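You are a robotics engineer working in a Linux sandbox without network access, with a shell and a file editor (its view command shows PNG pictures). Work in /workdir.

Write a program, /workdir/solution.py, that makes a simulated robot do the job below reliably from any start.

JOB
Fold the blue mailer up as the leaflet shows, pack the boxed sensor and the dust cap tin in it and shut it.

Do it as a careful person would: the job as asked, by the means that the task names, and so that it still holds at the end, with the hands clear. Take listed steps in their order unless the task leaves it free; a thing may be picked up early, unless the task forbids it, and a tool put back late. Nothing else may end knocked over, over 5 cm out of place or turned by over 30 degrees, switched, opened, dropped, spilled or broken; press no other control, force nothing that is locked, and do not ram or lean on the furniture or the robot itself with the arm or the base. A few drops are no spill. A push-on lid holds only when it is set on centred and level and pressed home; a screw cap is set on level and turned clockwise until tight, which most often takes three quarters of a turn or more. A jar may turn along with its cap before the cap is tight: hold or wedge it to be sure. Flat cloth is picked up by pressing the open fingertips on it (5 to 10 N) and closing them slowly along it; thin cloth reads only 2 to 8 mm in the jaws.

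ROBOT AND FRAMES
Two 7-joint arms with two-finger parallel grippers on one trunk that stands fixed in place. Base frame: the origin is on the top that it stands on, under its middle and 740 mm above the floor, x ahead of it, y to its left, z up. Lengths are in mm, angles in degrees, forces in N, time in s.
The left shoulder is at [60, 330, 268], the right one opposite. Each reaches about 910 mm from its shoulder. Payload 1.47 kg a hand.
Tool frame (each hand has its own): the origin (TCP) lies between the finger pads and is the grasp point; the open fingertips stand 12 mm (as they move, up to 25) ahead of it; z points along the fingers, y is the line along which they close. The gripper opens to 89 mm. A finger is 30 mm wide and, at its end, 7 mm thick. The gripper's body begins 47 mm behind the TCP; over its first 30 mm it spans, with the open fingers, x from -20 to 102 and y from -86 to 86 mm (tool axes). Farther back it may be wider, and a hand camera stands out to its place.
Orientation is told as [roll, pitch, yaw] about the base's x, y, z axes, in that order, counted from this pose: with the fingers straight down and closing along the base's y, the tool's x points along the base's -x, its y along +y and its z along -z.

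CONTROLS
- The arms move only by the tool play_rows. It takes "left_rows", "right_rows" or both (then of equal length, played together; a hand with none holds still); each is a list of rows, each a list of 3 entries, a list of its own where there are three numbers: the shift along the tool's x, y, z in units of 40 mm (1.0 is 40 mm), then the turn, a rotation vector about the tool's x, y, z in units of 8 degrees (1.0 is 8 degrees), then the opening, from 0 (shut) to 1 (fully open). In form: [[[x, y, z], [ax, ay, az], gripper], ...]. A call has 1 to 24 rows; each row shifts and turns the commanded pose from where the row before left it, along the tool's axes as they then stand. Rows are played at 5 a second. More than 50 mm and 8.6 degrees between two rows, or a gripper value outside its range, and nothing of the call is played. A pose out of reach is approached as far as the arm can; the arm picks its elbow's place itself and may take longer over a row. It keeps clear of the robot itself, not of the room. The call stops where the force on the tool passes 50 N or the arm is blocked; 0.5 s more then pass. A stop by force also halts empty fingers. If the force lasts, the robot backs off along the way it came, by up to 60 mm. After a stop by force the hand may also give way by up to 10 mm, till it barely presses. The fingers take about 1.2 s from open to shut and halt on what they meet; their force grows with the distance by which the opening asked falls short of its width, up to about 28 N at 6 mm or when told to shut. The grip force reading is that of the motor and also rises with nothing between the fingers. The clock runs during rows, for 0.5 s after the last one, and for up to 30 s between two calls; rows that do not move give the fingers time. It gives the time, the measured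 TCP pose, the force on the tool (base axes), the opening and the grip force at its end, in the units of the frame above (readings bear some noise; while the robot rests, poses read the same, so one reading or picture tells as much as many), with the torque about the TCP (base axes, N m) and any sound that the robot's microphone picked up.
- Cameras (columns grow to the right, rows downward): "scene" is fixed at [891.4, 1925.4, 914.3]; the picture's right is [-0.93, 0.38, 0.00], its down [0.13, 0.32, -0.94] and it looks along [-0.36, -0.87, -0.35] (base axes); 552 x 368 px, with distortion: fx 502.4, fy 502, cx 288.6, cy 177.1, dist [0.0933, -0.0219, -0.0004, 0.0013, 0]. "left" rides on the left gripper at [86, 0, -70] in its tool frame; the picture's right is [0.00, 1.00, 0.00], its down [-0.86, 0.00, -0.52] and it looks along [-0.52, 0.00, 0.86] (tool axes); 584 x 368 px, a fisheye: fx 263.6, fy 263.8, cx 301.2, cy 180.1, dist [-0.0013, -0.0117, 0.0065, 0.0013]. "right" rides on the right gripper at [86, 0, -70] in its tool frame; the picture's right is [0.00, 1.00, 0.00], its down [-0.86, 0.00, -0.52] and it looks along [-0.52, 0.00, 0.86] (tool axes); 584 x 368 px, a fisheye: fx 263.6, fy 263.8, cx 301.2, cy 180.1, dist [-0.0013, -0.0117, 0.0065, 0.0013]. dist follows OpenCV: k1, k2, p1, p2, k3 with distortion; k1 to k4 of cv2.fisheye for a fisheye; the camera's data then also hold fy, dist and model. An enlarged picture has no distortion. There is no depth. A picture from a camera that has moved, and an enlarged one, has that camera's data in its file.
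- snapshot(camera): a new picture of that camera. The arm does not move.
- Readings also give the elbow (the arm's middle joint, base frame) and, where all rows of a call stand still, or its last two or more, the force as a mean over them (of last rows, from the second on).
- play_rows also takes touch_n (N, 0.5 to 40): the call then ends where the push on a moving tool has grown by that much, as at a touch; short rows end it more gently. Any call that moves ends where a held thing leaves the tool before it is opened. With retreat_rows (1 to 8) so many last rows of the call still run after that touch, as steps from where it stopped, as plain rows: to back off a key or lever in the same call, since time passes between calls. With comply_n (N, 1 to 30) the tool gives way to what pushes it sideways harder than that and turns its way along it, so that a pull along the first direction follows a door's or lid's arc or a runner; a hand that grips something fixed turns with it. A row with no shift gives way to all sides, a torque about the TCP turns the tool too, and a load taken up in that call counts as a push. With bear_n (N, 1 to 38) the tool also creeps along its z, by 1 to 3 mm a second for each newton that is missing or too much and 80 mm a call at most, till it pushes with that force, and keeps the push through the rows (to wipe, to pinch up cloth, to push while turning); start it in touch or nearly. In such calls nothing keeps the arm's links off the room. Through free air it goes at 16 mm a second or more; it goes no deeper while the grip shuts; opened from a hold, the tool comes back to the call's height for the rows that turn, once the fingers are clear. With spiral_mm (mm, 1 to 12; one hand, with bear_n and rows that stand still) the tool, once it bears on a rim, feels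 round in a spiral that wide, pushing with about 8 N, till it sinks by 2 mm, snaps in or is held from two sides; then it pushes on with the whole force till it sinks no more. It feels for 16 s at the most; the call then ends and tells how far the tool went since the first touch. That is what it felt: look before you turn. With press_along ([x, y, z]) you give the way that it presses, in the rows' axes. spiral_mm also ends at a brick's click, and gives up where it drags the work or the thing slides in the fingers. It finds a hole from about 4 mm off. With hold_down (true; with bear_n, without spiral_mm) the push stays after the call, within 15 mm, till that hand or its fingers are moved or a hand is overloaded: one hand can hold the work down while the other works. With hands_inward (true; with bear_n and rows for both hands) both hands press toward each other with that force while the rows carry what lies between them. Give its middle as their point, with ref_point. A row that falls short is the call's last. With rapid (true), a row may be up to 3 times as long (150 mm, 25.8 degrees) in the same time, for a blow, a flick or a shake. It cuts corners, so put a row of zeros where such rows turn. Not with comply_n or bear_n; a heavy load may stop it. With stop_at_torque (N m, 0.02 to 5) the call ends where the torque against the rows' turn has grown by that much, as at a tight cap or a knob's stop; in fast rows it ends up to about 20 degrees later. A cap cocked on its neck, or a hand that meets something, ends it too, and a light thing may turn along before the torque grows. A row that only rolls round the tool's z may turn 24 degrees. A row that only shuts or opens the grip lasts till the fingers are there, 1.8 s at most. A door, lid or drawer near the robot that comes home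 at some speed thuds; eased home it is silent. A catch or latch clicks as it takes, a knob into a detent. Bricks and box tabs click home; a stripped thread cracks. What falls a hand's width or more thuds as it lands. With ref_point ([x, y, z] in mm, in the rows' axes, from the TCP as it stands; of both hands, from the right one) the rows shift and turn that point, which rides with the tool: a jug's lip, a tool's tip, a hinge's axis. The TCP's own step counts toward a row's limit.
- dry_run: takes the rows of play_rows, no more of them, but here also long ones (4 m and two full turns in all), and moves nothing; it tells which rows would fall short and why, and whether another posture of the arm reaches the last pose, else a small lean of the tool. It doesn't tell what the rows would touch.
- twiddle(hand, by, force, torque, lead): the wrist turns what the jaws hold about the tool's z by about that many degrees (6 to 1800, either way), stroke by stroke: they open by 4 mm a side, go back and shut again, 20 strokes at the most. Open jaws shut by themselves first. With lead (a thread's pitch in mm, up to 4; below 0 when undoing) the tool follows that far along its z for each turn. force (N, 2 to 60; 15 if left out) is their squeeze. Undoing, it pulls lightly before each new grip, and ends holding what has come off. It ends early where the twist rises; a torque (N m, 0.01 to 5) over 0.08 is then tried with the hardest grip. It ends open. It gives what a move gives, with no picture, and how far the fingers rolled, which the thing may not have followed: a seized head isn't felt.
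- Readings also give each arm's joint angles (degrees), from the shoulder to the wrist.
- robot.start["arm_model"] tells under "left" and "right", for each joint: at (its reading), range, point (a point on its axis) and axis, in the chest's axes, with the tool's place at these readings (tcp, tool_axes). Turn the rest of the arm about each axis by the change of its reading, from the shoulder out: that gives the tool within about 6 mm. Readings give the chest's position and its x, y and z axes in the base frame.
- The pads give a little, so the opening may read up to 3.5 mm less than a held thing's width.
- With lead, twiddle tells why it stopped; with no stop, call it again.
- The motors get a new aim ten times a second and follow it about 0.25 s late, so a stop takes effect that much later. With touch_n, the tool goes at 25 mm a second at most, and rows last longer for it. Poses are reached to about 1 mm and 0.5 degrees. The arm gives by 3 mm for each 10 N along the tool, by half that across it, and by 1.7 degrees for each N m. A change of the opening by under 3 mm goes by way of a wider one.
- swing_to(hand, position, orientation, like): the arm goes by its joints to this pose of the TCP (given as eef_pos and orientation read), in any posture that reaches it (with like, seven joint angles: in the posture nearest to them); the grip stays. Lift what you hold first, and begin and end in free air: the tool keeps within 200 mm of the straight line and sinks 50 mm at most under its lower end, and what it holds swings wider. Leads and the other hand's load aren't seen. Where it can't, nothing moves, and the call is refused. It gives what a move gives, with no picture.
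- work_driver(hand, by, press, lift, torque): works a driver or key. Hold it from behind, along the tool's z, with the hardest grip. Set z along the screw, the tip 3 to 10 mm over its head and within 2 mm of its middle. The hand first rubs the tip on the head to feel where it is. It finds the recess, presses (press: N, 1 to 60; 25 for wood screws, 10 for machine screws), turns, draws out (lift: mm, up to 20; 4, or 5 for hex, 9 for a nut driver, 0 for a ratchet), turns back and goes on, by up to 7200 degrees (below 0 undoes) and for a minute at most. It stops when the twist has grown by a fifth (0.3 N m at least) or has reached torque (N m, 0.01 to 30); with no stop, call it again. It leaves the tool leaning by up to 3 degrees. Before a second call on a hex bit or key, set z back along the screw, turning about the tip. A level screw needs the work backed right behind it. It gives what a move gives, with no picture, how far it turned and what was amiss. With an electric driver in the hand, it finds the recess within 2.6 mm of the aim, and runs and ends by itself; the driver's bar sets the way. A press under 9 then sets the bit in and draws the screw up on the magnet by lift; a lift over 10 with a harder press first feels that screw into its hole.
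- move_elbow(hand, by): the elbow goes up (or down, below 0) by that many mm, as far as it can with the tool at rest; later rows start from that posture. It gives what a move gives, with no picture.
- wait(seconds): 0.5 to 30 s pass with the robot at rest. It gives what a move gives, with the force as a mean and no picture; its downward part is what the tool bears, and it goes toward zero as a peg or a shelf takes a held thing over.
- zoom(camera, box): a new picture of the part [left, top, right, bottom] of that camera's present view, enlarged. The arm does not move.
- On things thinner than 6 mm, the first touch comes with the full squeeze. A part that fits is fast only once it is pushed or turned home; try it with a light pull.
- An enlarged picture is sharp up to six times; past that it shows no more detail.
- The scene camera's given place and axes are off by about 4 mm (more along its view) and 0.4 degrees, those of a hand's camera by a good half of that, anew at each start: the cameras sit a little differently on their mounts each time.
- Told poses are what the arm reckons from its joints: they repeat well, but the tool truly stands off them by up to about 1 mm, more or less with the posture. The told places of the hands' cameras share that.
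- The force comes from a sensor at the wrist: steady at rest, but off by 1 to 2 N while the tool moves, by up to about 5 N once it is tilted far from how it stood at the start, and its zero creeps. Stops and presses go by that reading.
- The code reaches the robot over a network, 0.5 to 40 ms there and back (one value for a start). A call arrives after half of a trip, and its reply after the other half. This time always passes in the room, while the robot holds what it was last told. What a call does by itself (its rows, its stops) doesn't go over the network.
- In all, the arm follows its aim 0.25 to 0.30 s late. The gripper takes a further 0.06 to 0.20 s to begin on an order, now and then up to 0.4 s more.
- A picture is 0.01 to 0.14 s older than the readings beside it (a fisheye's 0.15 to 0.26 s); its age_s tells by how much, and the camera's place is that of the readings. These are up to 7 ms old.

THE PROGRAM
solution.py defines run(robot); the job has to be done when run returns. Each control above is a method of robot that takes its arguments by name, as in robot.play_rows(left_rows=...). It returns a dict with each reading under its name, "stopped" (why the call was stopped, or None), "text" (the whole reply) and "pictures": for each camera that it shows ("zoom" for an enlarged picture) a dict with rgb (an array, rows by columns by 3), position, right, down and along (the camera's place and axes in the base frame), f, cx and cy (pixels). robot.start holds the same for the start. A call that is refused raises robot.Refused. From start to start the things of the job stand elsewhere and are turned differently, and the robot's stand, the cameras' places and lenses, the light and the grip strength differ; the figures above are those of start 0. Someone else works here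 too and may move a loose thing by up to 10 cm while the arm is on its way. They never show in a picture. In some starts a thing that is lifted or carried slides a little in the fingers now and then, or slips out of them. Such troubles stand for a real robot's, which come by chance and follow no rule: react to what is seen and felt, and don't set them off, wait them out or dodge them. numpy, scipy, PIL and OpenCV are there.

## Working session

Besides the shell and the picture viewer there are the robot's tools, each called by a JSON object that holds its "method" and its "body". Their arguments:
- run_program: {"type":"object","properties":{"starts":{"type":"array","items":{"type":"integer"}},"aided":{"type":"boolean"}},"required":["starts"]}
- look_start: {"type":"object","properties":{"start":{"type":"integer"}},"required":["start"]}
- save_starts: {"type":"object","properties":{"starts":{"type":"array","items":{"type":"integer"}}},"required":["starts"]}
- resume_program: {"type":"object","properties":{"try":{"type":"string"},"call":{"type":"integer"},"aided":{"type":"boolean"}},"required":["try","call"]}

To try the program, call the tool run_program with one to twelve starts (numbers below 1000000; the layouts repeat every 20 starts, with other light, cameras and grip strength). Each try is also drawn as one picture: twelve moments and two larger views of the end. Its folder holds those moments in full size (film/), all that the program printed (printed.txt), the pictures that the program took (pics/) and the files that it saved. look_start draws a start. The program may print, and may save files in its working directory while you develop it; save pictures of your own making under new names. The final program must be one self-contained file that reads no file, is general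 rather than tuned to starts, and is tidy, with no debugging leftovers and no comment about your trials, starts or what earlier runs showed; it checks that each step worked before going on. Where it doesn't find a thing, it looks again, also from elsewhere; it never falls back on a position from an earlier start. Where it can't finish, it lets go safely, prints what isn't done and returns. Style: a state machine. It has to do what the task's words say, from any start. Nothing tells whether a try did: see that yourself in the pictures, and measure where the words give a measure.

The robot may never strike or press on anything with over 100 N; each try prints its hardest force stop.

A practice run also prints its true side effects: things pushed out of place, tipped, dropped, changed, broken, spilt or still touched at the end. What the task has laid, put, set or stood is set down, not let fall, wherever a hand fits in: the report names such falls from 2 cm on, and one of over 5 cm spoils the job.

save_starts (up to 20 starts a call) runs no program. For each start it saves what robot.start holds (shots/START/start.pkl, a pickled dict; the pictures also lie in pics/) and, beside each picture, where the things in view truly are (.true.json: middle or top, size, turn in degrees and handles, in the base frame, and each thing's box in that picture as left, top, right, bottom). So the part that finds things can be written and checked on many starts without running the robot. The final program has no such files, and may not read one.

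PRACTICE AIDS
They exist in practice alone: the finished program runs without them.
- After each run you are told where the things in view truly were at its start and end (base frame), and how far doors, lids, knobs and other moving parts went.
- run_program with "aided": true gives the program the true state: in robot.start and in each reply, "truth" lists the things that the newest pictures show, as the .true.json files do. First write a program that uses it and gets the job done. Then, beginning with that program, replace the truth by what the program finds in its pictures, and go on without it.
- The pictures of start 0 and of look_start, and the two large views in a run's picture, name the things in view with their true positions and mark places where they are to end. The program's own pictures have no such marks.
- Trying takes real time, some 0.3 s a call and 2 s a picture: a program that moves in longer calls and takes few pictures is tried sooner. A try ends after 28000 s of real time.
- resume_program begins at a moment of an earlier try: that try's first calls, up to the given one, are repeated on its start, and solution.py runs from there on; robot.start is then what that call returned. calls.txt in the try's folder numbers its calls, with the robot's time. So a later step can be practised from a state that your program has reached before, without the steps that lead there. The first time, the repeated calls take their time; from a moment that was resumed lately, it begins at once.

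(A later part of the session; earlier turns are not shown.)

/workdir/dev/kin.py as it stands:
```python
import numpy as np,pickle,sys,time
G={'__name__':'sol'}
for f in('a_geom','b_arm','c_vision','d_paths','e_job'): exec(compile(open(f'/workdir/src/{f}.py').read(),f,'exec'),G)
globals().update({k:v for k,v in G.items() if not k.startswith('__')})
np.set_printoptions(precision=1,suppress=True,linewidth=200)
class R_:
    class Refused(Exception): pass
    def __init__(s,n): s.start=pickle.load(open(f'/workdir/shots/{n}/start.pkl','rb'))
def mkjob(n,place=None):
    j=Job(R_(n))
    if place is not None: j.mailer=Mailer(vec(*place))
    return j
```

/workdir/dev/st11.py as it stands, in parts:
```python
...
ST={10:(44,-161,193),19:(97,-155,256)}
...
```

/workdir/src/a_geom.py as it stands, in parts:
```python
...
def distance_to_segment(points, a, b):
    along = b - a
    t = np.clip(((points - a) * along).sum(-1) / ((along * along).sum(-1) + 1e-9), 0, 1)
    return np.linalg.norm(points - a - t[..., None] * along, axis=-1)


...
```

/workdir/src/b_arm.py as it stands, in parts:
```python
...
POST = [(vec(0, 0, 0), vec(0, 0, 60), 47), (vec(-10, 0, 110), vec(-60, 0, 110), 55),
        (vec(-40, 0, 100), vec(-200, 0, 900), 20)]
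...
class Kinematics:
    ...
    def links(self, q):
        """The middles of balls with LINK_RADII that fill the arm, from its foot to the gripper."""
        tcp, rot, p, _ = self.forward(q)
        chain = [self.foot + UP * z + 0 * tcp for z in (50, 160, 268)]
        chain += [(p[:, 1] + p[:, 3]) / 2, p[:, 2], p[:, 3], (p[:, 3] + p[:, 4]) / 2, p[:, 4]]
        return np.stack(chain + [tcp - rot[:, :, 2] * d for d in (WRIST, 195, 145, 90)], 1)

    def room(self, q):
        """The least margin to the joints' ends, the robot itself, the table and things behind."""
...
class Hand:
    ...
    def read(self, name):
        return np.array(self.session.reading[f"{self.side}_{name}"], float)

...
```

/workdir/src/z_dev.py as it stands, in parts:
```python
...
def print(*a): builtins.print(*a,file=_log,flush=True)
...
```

```bash
cd /workdir && cat > /tmp/t.py <<'EOF'
exec(open('/workdir/dev/st11.py').read().split("if __name__")[0])
import glob,re
j=mkjob(19,ST[19]); seen=set()
for f in sorted(glob.glob('/workdir/runs/0[5-7]*/log.txt')):
    for l in open(f):
        if 'REACH' in l and "robot's body" in l:
            side='left' if 'left hand out' in l else 'right'
            m=re.findall(r'array\(\[([^\]]*)\]\)',l)
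            if len(m)<2: continue
            q=np.array([[float(x) for x in m[0].split(',')]]); k=(side,)+tuple((q[0]/8).round())
            if k in seen: continue
            seen.add(k); a=getattr(j,side).arm; b=a.links(q)[0]
            d=np.array([distance_to_segment(b,p0,p1)-r for p0,p1,r in POST]); i=np.unravel_index(d[:,5:].argmin(),d[:,5:].shape)
            ax=np.hypot(b[5:,0],b[5:,1]); u=ax.argmin()+5
            print(f[14:25],side,q[0].astype(int),'room',a.room(q).round(),'post',i,d[:,5:].min().round(),b[5+i[1]].round(),'axis',u,b[u].round())
EOF
python3 /tmp/t.py | sed 's/np.int64//g' | cut -c1-170; sed -n '/== check the flaps/,/Could not/p' runs/073_start0/log.txt | head -12 | cut -c1-130; grep -B8 "REACH 1273" runs/073_start10/log.txt | cut -c1-100
```

```text
057_start2/ right [ 83   7   9 141 -71  42  41] room [16.] post ((2), (3)) 61.0 [ -6.  45. 271.] axis 8 [ -6.  45. 271.]
065_start23 left [ 59 -26  43 174  20  29 176] room [-1.] post ((1), (6)) 63.0 [ 62.  90. 131.] axis 8 [ 40.  89. 287.]
071_start10 left [ 84  20  31 106 -27  65 -54] room [28.] post ((2), (1)) 73.0 [-27.  39. 467.] axis 6 [-27.  39. 467.]
071_start10 left [ 91  23  14 126 -10  31 -94] room [8.] post ((2), (2)) 53.0 [-38. -64. 268.] axis 6 [  3.  52. 393.]
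071_start10 left [ 93  22  12 126  -9  32 -94] room [8.] post ((2), (2)) 53.0 [-39. -64. 274.] axis 6 [  1.  55. 397.]
071_start10 left [105  10   1 121   0  50 -14] room [14.] post ((2), (2)) 59.0 [-53. -66. 381.] axis 6 [-10.  82. 464.]
071_start10 left [151  18 -46 123  17  45 -16] room [-4.] post ((2), (2)) 41.0 [-74. -58. 349.] axis 7 [-74. -58. 349.]
071_start10 left [134  12 -29 123   7  47  -8] room [4.] post ((2), (2)) 49.0 [-59. -59. 366.] axis 7 [-59. -59. 366.]
071_start10 left [164  13 -61 120  14  54 -13] room [5.] post ((2), (2)) 50.0 [-63. -58. 410.] axis 7 [-63. -58. 410.]
073_start19 right [ 173   -8  -70  132  -49   72 -140] room [2.] post ((2), (3)) 74.0 [-39.  76. 374.] axis 7 [ -3.  17. 405.]
073_start19 right [  95    5    5  132  -47   62 -140] room [28.] post ((2), (2)) 73.0 [ -3.  33. 358.] axis 7 [ -3.  33. 358.]
073_start39 right [  70  -11   24  149  -48   52 -144] room [19.] post ((2), (3)) 64.0 [ -2.  14. 331.] axis 8 [ -2.  14. 331.]
073_start39 right [  22   63   86  135  -96  101 -125] room [14.] post ((1), (5)) 58.0 [ 36.  79. 176.] axis 7 [ 27.  33. 294.]
== check the flaps call451 t835.7 real1615
    seek_station ('shut', [340.0, 220.0, 120.0], 'left', (0, 1))
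  L46 t852 [360. 322.  90.] err[-0.1  1.2  0.1] ag0.93 o40930 d0.5 t55/55 w-100/97
  L47 t859 [357. 322.  90.] err[0.1 2.5 0. ] tilt4 ag0.79 o40341 d0.8 f95/91 t55/87
Could not check the flaps: the front wall is not between the fingers.
== check the flaps call467 t866.1 real1682
  L48 t867 [306. 322.  90.] err[-0.3  1.1  0. ] ag0.94 o29364 d0.6 f89/91 l4/6 t55/58
  L49 t874 [295. 322.  91.] err[0.6 0.7 0.9] ag0.93 o35621 d0.3 l8/8 t55/78
Could not check the flaps: the front wall is not between the fingers.
== check the flaps call479 t881.4 real1706
  L50 t882 [250. 319.  93.] err[0.2 1.3 0.6] ag0.92 o29494 d0.9 f86/84 t55/59
  L51 t890 [251. 320.  93.] err[0.7 0.  0.5] ag0.93 o13487 d0.5 b89/89
== fold the right wing call766 t1209.1 real2052
    seek_station ('lid 1', [360.0, 280.0, 225.0], 'left', (0, -1))
  L73 t1227 [259.  79.  30.] err[ 0.1 -0.6  0.2] ag0.95 o53517 d0.5 
  L74 t1244 [260.  78.  30.] err[ 0.1 -1.2 -0. ] ag0.93 o63305 d0.8 o-92
  L75 t1259 [ 359.  279. -135.] err[-0.6  1.4 -0.2] tilt1 ag0.77 o44342 d0.7 f90/91
  L76 t1264 [ 359.  280. -135.] err[-1.2  0.5  0.1] tilt1 ag0.79 o44656 d0.5 
    carry ('right', (45, -1), np.True_)
  L77 t1269 [ 359.  281. -135.] err[-2.2  1.2 -0.3] ag0.86 o45594 d0.4 
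    REACH 1273.0 fold_wing/bring_to/pinch/go/stand_back/travel/travel ['right hand out of reach, app
```

```bash
cd /workdir && sed -n '/shove \[190/,/== set the/p' runs/073_start30/log.txt | cut -c1-120; grep -n "" runs/073_start39/calls.txt | sed -n 74,80p | cut -c1-330; grep -n "" runs/073_start10/calls.txt | sed -n 283,288p | cut -c1-330; ls runs/073_start30 | grep -v "pkl"; ls runs/073_start30/film
```

```text
    shove [190. -49.] 13 meant [114.7  55.7  58.1] got [85.  65.2 55.6]
  L17 t470 [182. 378. 348.] err[ 0.6 -0.7 -0.3] ag0.92 o88414 d0.5 
    STOP 496.1 stopped in row 3 (left hand): the held thing left the tool; the comman raise_front/slide_blank/slide_towa
  L18 t506 [272. 322. 348.] err[ 0.5 -1.9  0.5] ag0.97 o39640 d0.4 
  L19 t511 [272. 322. 349.] err[ 0.5 -1.5  0.5] ag0.95 o96958 d0.4 
    l t516.0 F[-13.  -3.  45.] gap0.0 raise_front/bear
    l t518.8 F[-8. -0. 40.] gap0.0 raise_front/bear
    l t524.9 F[-6.  4. 38.] gap0.0 raise_front/bear
  L20 t530 [270. 324. 349.] err[-1.3 -0.1 -0.4] ag0.90 o159865 d0.3 
  L21 t546 [270. 323. 349.] err[-0.7 -1.5 -0.5] ag0.81 o152720 d0.6 f11/12
  L22 t556 [269. 320. 348.] err[-0.4 -2.1 -0.5] ag0.90 o114347 d0.3 f53/48
== set the front wall call371 t555.9 real813
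74:74 131.3 s wait
75:75 131.3 s snapshot
76:76 131.4 s snapshot
77:77 132.9 s play_rows
78:78 138.3 s play_rows
79:79 142.2 s play_rows
80:80 143.3 s play_rows
283:283 425.1 s swing_to
284:284 428.6 s play_rows
285:285 429.6 s wait
286:286 429.6 s snapshot
287:287 429.6 s snapshot
288:288 431.5 s play_rows
calls.txt
film
film.png
log.txt
pics
printed.txt
solution.py
00_0s.png
01_42s.png
02_85s.png
03_143s.png
04_223s.png
05_308s.png
06_434s.png
07_602s.png
08_784s.png
09_970s.png
10_1136s.png
11_1325s.png
```

```bash
cd /workdir; wc -l src/*.py; cat src/mk.sh; cat dev/sub.py; cat dev/f2.sh; cat dev/b2.sh
```

```text
   167 src/a_geom.py
   370 src/b_arm.py
   375 src/c_vision.py
   344 src/d_paths.py
  1091 src/e_job.py
    24 src/x1.py
   133 src/z_dev.py
  2504 total
#!/bin/bash
# usage: mk.sh [final | 'python settings']
cd /workdir/src
if [ "$1" = final ]; then cat a_geom.py b_arm.py c_vision.py d_paths.py e_job.py > ../solution.py
else (cat a_geom.py b_arm.py c_vision.py d_paths.py e_job.py; echo "VERBOSE=0; PEEK=(); FAKE=0; RESUME=None; STOP_AT=(); SPLIT=(); WATCH=(); JOINTS=(); INJECT={}; FAKEBD={}; TMAX={}; ${1:-pass}"; cat z_dev.py) > ../solution.py; fi
python3 -m py_compile ../solution.py
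class F:
    def __init__(s,n): s.p='/workdir/src/'+n+'.py'; s.s=open(s.p).read()
    def __call__(s,a,b,n=1):
        assert s.s.count(a)>=1,a
        assert n==0 or s.s.count(a)==n,(a,s.s.count(a))
        s.s=s.s.replace(a,b); open(s.p,'w').write(s.s)
    def between(s,a,b,new):
        i=s.s.index(a); j=s.s.index(b,i); s.s=s.s[:i]+new+s.s[j:]; open(s.p,'w').write(s.s)
A,B,C,P,J,Z=[F(n) for n in('a_geom','b_arm','c_vision','d_paths','e_job','z_dev')]
cd /workdir; (V=1 timeout 550 python3 -u dev/fake2.py $1 > /tmp/10.txt 2>&1 & V=1 timeout 550 python3 -u dev/fake2.py $2 > /tmp/19.txt 2>&1; wait); grep -v '^  swing' /tmp/10.txt /tmp/19.txt -h | grep -v plan_transfer | sed 's/array//g' | uniq | cut -c1-200; date
cd /workdir; for n in $2; do d=runs/$1_start$n; echo "#### $d"; awk '/^==/{st=$0; next} /^  L[0-9]/{next} /^  item/{next} /heard/{next} /held thing left/{next} /carry.*True/{next} {if(st!=""){print st; st=""}; print}' $d/log.txt | sed 's/ hand out of reach, approached as far as the arm can//; s/array//g; s/  */ /g; s/ it found no way there; nothing moved//' | cut -c1-${3:-200}; done
```

```bash
cd /workdir; cat src/d_paths.py
```

```text
# ---------------------------------------------------------------- paths in the mailer's frame
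# `camera` is +1 or -1 and tells on which side of a leaning hand its camera stands.
# `side` is +1 or -1 for the mailer's side at +x or -x.

FRONT_CREASE = vec(0, -HALF_DEPTH, CARD / 2)
BACK_CREASE = vec(0, HALF_DEPTH, CARD / 2)
LID_CREASE = vec(0, 53.3, 62.2)   # with the back wall upright


def leaning(point, out, lean, camera, gap, offset=0.0):
    """The hand with its wrist leaning toward `out`, and its fingers opening in that plane.

    `point` lies on the line through the fingertips, `offset` from their middle toward `out`.
    """
    out = unit(out)
    rot = tool_axes(-(sin(lean) * out + cos(lean) * UP), camera * np.cross(UP, out))
    return Pose(vec(*point) - offset * (cos(lean) * out - sin(lean) * UP), rot, gap)


def nodding(out, lean, camera=1):
    """The tool's axes with the wrist leaning toward `out`, and the fingers opening across that."""
    return tool_axes(-(sin(lean) * unit(out) + cos(lean) * UP), camera * unit(out))


def on_flap(crease, out, angle, radius):
    """The place on a raised flap's outer face at `radius` from its crease."""
    along, normal = out * cos(angle) + UP * sin(angle), out * sin(angle) - UP * cos(angle)
    return crease + radius * along + normal * CARD / 2


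def not_below(point, z):
    return vec(point[0], point[1], max(point[2], z))


def backed_off(pose, distance):
    return shifted(pose, -pose.rot[:, 2] * distance)


def floor_press_path(x, azimuth, camera):
    """Shut fingers slant down onto the floor, out of the way of a hand at the front wall."""
    press = leaning((x, 27, CARD), rot_z(azimuth)[:, 0], 40, camera, 0, 6)
    return [backed_off(press, 110), press]


def viewing(target, azimuth, distance):
    """The hand with its camera looking steeply down at the target."""
    out = vec(cos(azimuth), sin(azimuth), 0)
    rot = tool_axes(-UP * cos(7) + out * sin(7), out)
    eye = target + distance * (out * sin(15) + UP * cos(15))
    return Pose(eye - rot @ CAMERA_SEAT + rot[:, 2] * finger_length(FULL_GAP), rot, FULL_GAP)


def at_front_edge(x, camera, reach, z):
    """The outer pad flat against the front wall's cut edge, `reach` from the crease."""
    return leaning((x, -HALF_DEPTH - reach, z), FRONT, 5, camera, 44, 22)


def front_scoop(x, camera):
    """The outer finger slips under the raised edge and folds the wall past upright; the way back."""
    def under(angle, radius, lean):
        point = on_flap(FRONT_CREASE + vec(x, 0, 0), FRONT, angle, radius)
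        return leaning(not_below(point, 7.5), FRONT, lean, camera, 36, 18)

    fold = [(0, 75, 45), (5, 56, 45), (15, 52, 45), (30, 50, 45), (45, 46, 40), (60, 44, 30),
            (75, 44, 25), (90, 44, 20), (105, 44, 20)]
    back = [(85, 44, 20), (65, 44, 20), (50, 46, 25), (50, 110, 25)]
    return ([shifted(under(0, 80, 45), UP * 20)] + [under(*step) for step in fold],
            [under(*step) for step in back])


def front_lift_path(x, camera):
    """The lifting hand's whole way, in rough."""
    edge = [at_front_edge(x, camera, reach, z) for reach, z in ((110, 90), (67, 0), (50, 36))]
    return edge + front_scoop(x, camera)[0]


# Where along the front wall a hand pinches it.
Grip = namedtuple("Grip", "x camera")


def pinching(grip, wall=90, gap=0):
    """The fingers on both faces of the front wall, which stands at the given angle."""
    pose = leaning((grip.x, -HALF_DEPTH, 35.5), FRONT, 0, grip.camera, gap)
    return swung(pose, rot_x(90 - wall), FRONT_CREASE)


def pinch_path(grip, wall, floor):
    """Takes the front wall as it stands, and sets it upright and the floor flat."""
    wall = max(50, wall)
    around = pinching(grip, wall, 44)
    take = [backed_off(around, 50), around, pinching(grip, wall)]
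    return [swung(pose, rot_x(-floor), BACK_CREASE) for pose in take] + [pinching(grip)]


def heeled(grip, wall, roll, pitch, pivot):
    """The pinch that tips the whole mailer about a place on the table and so lifts its far parts."""
    pose, crease = pinching(grip, wall), FRONT_CREASE + vec(grip.x, 0, 0)
    moved = pivot + rot_y(roll) @ rot_x(-pitch) @ (crease - pivot)
    return Pose(moved + rot_y(roll) @ (pose.tip - crease), rot_y(roll) @ pose.rot, 0)


def tilted(roll, pitch, camera):
    return rot_x(-pitch) @ rot_y(roll) @ upright(camera)


def under_lid(angle, outside=0):
    """Shut fingers that come from the -x side and bear the lid, which is in line with the back wall."""
    roll, pitch = np.interp(angle, [40, 90, 125], [-50, -35, -10]), np.interp(angle, [40, 90, 140], [0, 15, 20])
    x = np.interp(angle, [20, 60, 90], [-50, -33, -10]) - outside
    tip = vec(x, HALF_DEPTH + 185 * cos(angle), max(8, CARD / 2 + 185 * sin(angle)))
    return Pose(tip, tilted(roll, pitch, BACK), 0)


def floor_hold_paths(grip):
    """Ways from the front wall to a place on the floor that the half raised back wall leaves free."""
    off = Pose(vec(grip.x, -66, 90), pinching(grip).rot, 24)
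    holds = [(off.rot, 15, 8)] + [(nodding(rot_z(azimuth)[:, 0], 20, -1), 12, 13) for azimuth in (-60, -90)]
    return [[off, Pose(vec(-10, -10, 90), rot, 0), Pose(vec(0, y, z), rot, 0)] for rot, y, z in holds]


def flap_hold_paths():
    """Ways down to a place on the +x side flap that the back wall leaves free all the way."""
    def down(x, azimuth, lean, camera):
        rot = tool_axes(-(sin(lean) * rot_z(azimuth)[:, 0] + cos(lean) * UP), rot_z(camera)[:, 0])
        return [Pose(vec(x, 0, z), rot, 0) for z in (60, 5 + 16 * sin(lean))]

    return [down(187, 60, 15, -120)] + [down(195, -90, lean, camera) for lean in (0, 15, 28) for camera in (-90, 90)]


def back_wall_push():
    """Down behind the half raised wall; on the wall itself to far past upright; the way back."""
    def on_wall(angle, radius, pitch):
        rot = tilted(-5, pitch, BACK)
        return Pose(on_flap(BACK_CREASE, BACK, angle, radius) + rot[:, 0] * 16, rot, 0)

    behind = [(48, 185, 42), (50, 120, 44), (52, 60, 44)]
    push = [(70, 58, 35), (90, 56, 25), (110, 54, 20), (130, 52, 10), (140, 50, 5), (145, 50, 0)]
    return [[on_wall(*step) for step in part] for part in (behind, push, push[-3::-1])]


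def from_side(side, x, y, z):
    """Shut fingers that slant in from the side; the point is on their upper edge."""
    return leaning((side * x, y, z), (side, 0, 0), 50, -side, 0, -6)


def ear_path(side, end):
    """From outside, the fingers sweep the front (end -1) or back ear far in; the way back."""
    def at(x, y, z=14.5):
        return from_side(side, x, end * y, z)

    def on_ear(angle, radius, z=14.5):
        x, y = 85 + radius * cos(angle) + 1.5 * sin(angle), 56 - radius * sin(angle) + 1.5 * cos(angle)
        return at(x, y + (16 if angle < 90 else -16), z)

    fold = [(0, 35), (25, 35), (50, 35), (78, 38), (100, 26, 18), (115, 30, 23), (130, 32, 25),
            (145, 34, 25), (160, 34, 25)]
    back = [(145, 34, 20), (130, 34, 16), (110, 30)]
    return ([at(175, 88, 50), at(150, 88), at(120, 88)] + [on_ear(*step) for step in fold],
            [on_ear(*step) for step in back] + [at(100, 12), at(150, 12, 50)])


def back_wall_nudge(side):
    """The way round behind the lid's wing, and the push that sets the back wall upright."""
    way = [(165, 12, 70), (148, 60, 110), (145, 110, 110), (105, 110, 110), (105, 96, 110)]
    return [from_side(side, *step) for step in way], [from_side(side, 105, 52, 110)]


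def side_wall_paths(side):
    """Under the side flap; up with it; its inner half over the ears; and down inside them."""
    out = vec(side, 0, 0)

    def under(point, lean, gap=0):
        return leaning(not_below(point, 12), out, lean, -side, gap, -gap / 2 - 6)

    entry = [under(out * 240 + UP * 52, 50), under(out * 240, 50), under(out * 196, 50)]
    rise = [under(on_flap(out * HALF_WIDTH + UP * CARD / 2, out, angle, 107), lean)
            for angle, lean in ((12, 50), (25, 50), (40, 50), (55, 45), (70, 35), (85, 25))]
    roll = [under(on_flap(out * 84 + UP * 62.6, out, angle, 44), lean, gap)
            for angle, lean, gap in ((100, 20, 0), (120, 14, 18), (140, 8, 38), (160, 4, 53))]
    tuck = [astride(side, x, z, gap) for x, z, gap in ((99, 64, 53), (97, 54, 48), (94, 40, 42), (91.5, 28, 36))]
    return entry, rise, roll, tuck


def regain_path(side, outer):
    """The outer finger sets a side wall that has sprung back upright; the inner one then takes over."""
    def behind(angle, lean, gap):
        out = vec(side, 0, 0)
        return leaning(on_flap(out * HALF_WIDTH + UP * CARD / 2, out, angle, 50), out, lean, -side, gap, gap / 2)

    push = [(outer - 14, 40, 84), (outer, 40, 84), (75, 40, 84), (85, 35, 70), (92, 25, 58), (93, 10, 52)]
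    tuck = [astride(side, x, z, gap) for x, z, gap in ((88, 50, 46), (88.5, 40, 40), (90, 28, 36))]
    return [backed_off(behind(*push[0]), 70)] + [behind(*step) for step in push], tuck


def squeeze_path(side, lean):
    """The hand rights itself as it shuts, so that the inner finger lifts the tabs over the floor."""
    def at(share, gap):
        return swung(astride(side, 90, 22, gap), rot_y(-side * lean * share), vec(side * 90, 0, 59))

    return [at(1, 38), at(1, 22 + 0.65 * lean), at(0.7, 17 + 0.4 * lean), at(0.35, 12 + 0.2 * lean), at(0, 7)]


def astride(side, x, z, gap):
    """The upright hand over a side wall, its outer pad at x."""
    return leaning((side * x, 0, z), (side, 0, 0), 0, -side, gap, gap / 2)


def sideways(side, lean):
    return tool_axes(vec(-side * sin(lean), 0, -cos(lean)), UP)


def wing_path(side):
    """A finger sweeps the wing forward and in, and the hand squeezes it to the lid; the way back."""
    def at(x, y, gap=56):
        return Pose(LID_CREASE + vec(side * x, y + gap / 2, 55), sideways(side, 70), gap)

    fold = [(175, 44), (110, 44), (110, 4), (107, -18), (99, -33), (86, -38), (72, -38, 46),
            (60, -33, 40), (48, -25, 30), (46, -11.5, 13)]
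    back = [(46, -40, 48), (56, -66, 78), (160, -66, 78)]
    return [at(*step) for step in fold], [at(*step) for step in back]


def tuck_path(side):
    """From the side, the hand pinches the tuck flap and bends it forward; the way back."""
    def at(x, angle, gap, give):
        tip = LID_CREASE + rot_x(-give) @ (UP * LID_DEPTH + rot_x(angle) @ vec(side * x, 0, 35))
        return Pose(tip, rot_x(angle - give) @ sideways(side, 90), gap)

    fold = [(150, 0, 50, 0), (50, 0, 50, 0)] + [(50, a, 0, min(7, a / 6)) for a in range(0, 111, 22)]
    back = [(50, 85, 0, 5), (50, 60, 0, 0), (50, 60, 36, 0), (140, 60, 36, 0)]
    return [at(*step) for step in fold], [at(*step) for step in back]


def backstop_path():
    """Shut fingers come down behind the back wall and close up to it, so that the box cannot slide."""
    return [leaning((-45, y, z), (-1, 0, 0), 60, -1, 0) for y, z in ((105, 120), (105, 20), (67, 20))]


def on_lid(angle, from_ridge, lean, gap):
    """The back finger on the outside of the lid, which is `angle` forward of upright."""
    point = on_flap(LID_CREASE, BACK, 90 + angle, LID_DEPTH - from_ridge)
    return leaning(point, BACK, lean, 1, gap, gap / 2)


def shut_paths(lid):
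    """The open hand takes lid and tuck flap as a V, swings the flap in, and presses the lid home."""
    def on_tuck(angle, radius):
        return on_flap(LID_CREASE + UP * LID_DEPTH, BACK, 90 + angle, radius)

    def front_finger(angle, gap):
        return leaning(on_tuck(angle, 35), BACK, 25, 1, gap, -gap / 2)

    def both(angle, from_ridge, radius):
        back, front = on_flap(LID_CREASE, BACK, 90, LID_DEPTH - from_ridge), on_tuck(angle, radius)
        span = front - back
        return leaning((back + front) / 2, BACK, np.degrees(np.arctan2(span[2], -span[1])), 1,
                       np.linalg.norm(span))

    catch = [shifted(front_finger(30, 52), (0, 15, 25)), front_finger(30, 52), front_finger(55, 52),
             front_finger(80, 50), both(100, 22, 35), both(117, 26, 34)]
    swing = [swung(catch[-1], rot_x(angle), LID_CREASE) for angle in range(3, 67, 7) if angle > lid]
    home = [(67, 26, -30, 46), (69, 27, -10, 66), (75, 30, 0, 66), (84, 32, 0, 66), (93, 32, 0, 66)]
    return [swung(pose, rot_x(lid), LID_CREASE) for pose in catch], swing, [on_lid(*step) for step in home]


# Where a fingertip can push the flat blank by its edge, and which way it pushes there.
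EDGES = [(vec(side * x, y, 0), vec(side * in_x, in_y, 0)) for side in (1, -1) for x, y, in_x, in_y in
         ((190, 49, 0, -1), (190, -49, 0, 1), (72, 236, -1, 0), (134, -78, -1, 0), (128, 176, -1, 0),
          (215, 0, -1, 0), (55, -114, 0, 1), (30, 271, 0, -1))]
BLANK_MIDDLE, BLANK_RADIUS = vec(0, 52, 0), 150   # where its weight rests, and how widely


def pushed(start, edge, inward):
    """The places that the blank takes while it is pushed at the edge."""
    turn = np.degrees(np.cross(edge - BLANK_MIDDLE, inward)[2]) * 10 / BLANK_RADIUS ** 2
    places = [start]
    for _ in range(16):
        middle, yaw = to_base(places[-1], BLANK_MIDDLE + inward * 10), places[-1][2] + turn
        places.append(np.r_[(middle - rot_z(yaw) @ BLANK_MIDDLE)[:2], yaw])
    return np.array(places)


def push_path(places, edge, inward, azimuth):
    """Shut fingers come down on the table beside the edge and follow it through the places."""
    rot = upright(rot_z(azimuth)[:, 0])
    touch = Pose(edge - inward * (7 + 8 * abs(inward @ rot[:, 0])) + UP * 0.2, rot, 0)
    beside = shifted(touch, -inward * 12)
    path = placed(places[0], [at_height(beside, 50), at_height(beside, 8), beside])
    return path + [placed(place, [touch])[0] for place in places] + placed(places[-1], [at_height(beside, 8)])


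def way_between(start, goal, turn):
    """Places from start to goal; the shift is made early, the turn evenly."""
    share = np.linspace(0, 1, max(int(abs(turn) / 10), 4) + 1)[1:, None]
    return np.hstack([start[:2] + (goal[:2] - start[:2]) * np.minimum(1, 1.5 * share), start[2] + turn * share])


class Floorplan:
    """A grid of places for the mailer, and the cheapest ways to slide it there from where it is."""

    AXES = np.arange(20.0, 481, 20), np.arange(-400.0, 401, 20), np.arange(0.0, 360, 15)
    PLACES = np.stack(np.meshgrid(*AXES, indexing="ij"), -1).reshape(-1, 3)

    def __init__(self, start, room, turn_cost=1):
        """`room` tells for each place how far the mailer would be from touching something."""
        nodes = np.arange(len(room)).reshape([len(axis) for axis in self.AXES])
        tails = np.tile(nodes.ravel(), 27)
        heads = np.concatenate([np.roll(nodes, step, (0, 1, 2)).ravel() for step in product((-1, 0, 1), repeat=3)])
        steps = self.offset(self.PLACES[tails], self.PLACES[heads])
        lengths, near = np.linalg.norm(steps * vec(1, 1, turn_cost), axis=1), abs(steps).max(1) < 30
        toll = 1 + (np.maximum(35 - room, 0) / 8) ** 2
        graph = csr_matrix(((lengths * toll[heads])[near], (tails[near], heads[near])))
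        self.start = start
        self.cost, self.before = dijkstra(graph, indices=self.node(start), return_predecessors=True)

    @staticmethod
    def offset(a, b):
        return np.concatenate([(b - a)[..., :2], wrap((b - a)[..., 2:])], -1)

    def node(self, place):
        return np.argmin(np.linalg.norm(self.offset(place, self.PLACES), axis=1))

    def cost_at(self, place):
        """The cost of the way to a place that need not lie on the grid."""
        distances = np.linalg.norm(self.offset(place, self.PLACES), axis=1)
        nearest = np.argpartition(distances, 8)[:8]
        return np.mean(self.cost[nearest] + 2 * distances[nearest])

    def way_to(self, goal):
        """The places after the start, smoothed, and with a yaw that runs on from the start's."""
        nodes = [self.node(goal)]
        while self.before[nodes[0]] >= 0:
            nodes.insert(0, self.before[nodes[0]])
        way = np.array([self.start, *self.PLACES[nodes[1:-1]], goal])
        way[:, 2] = np.unwrap(way[:, 2], period=360)
        for _ in range(2):
            way[1:-1] = (way[:-2] + way[1:-1] + way[2:]) / 3
        return way[1:]


def carry_path(places, grip):
    return [placed(place, [shifted(pinching(grip), UP)])[0] for place in places]
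```

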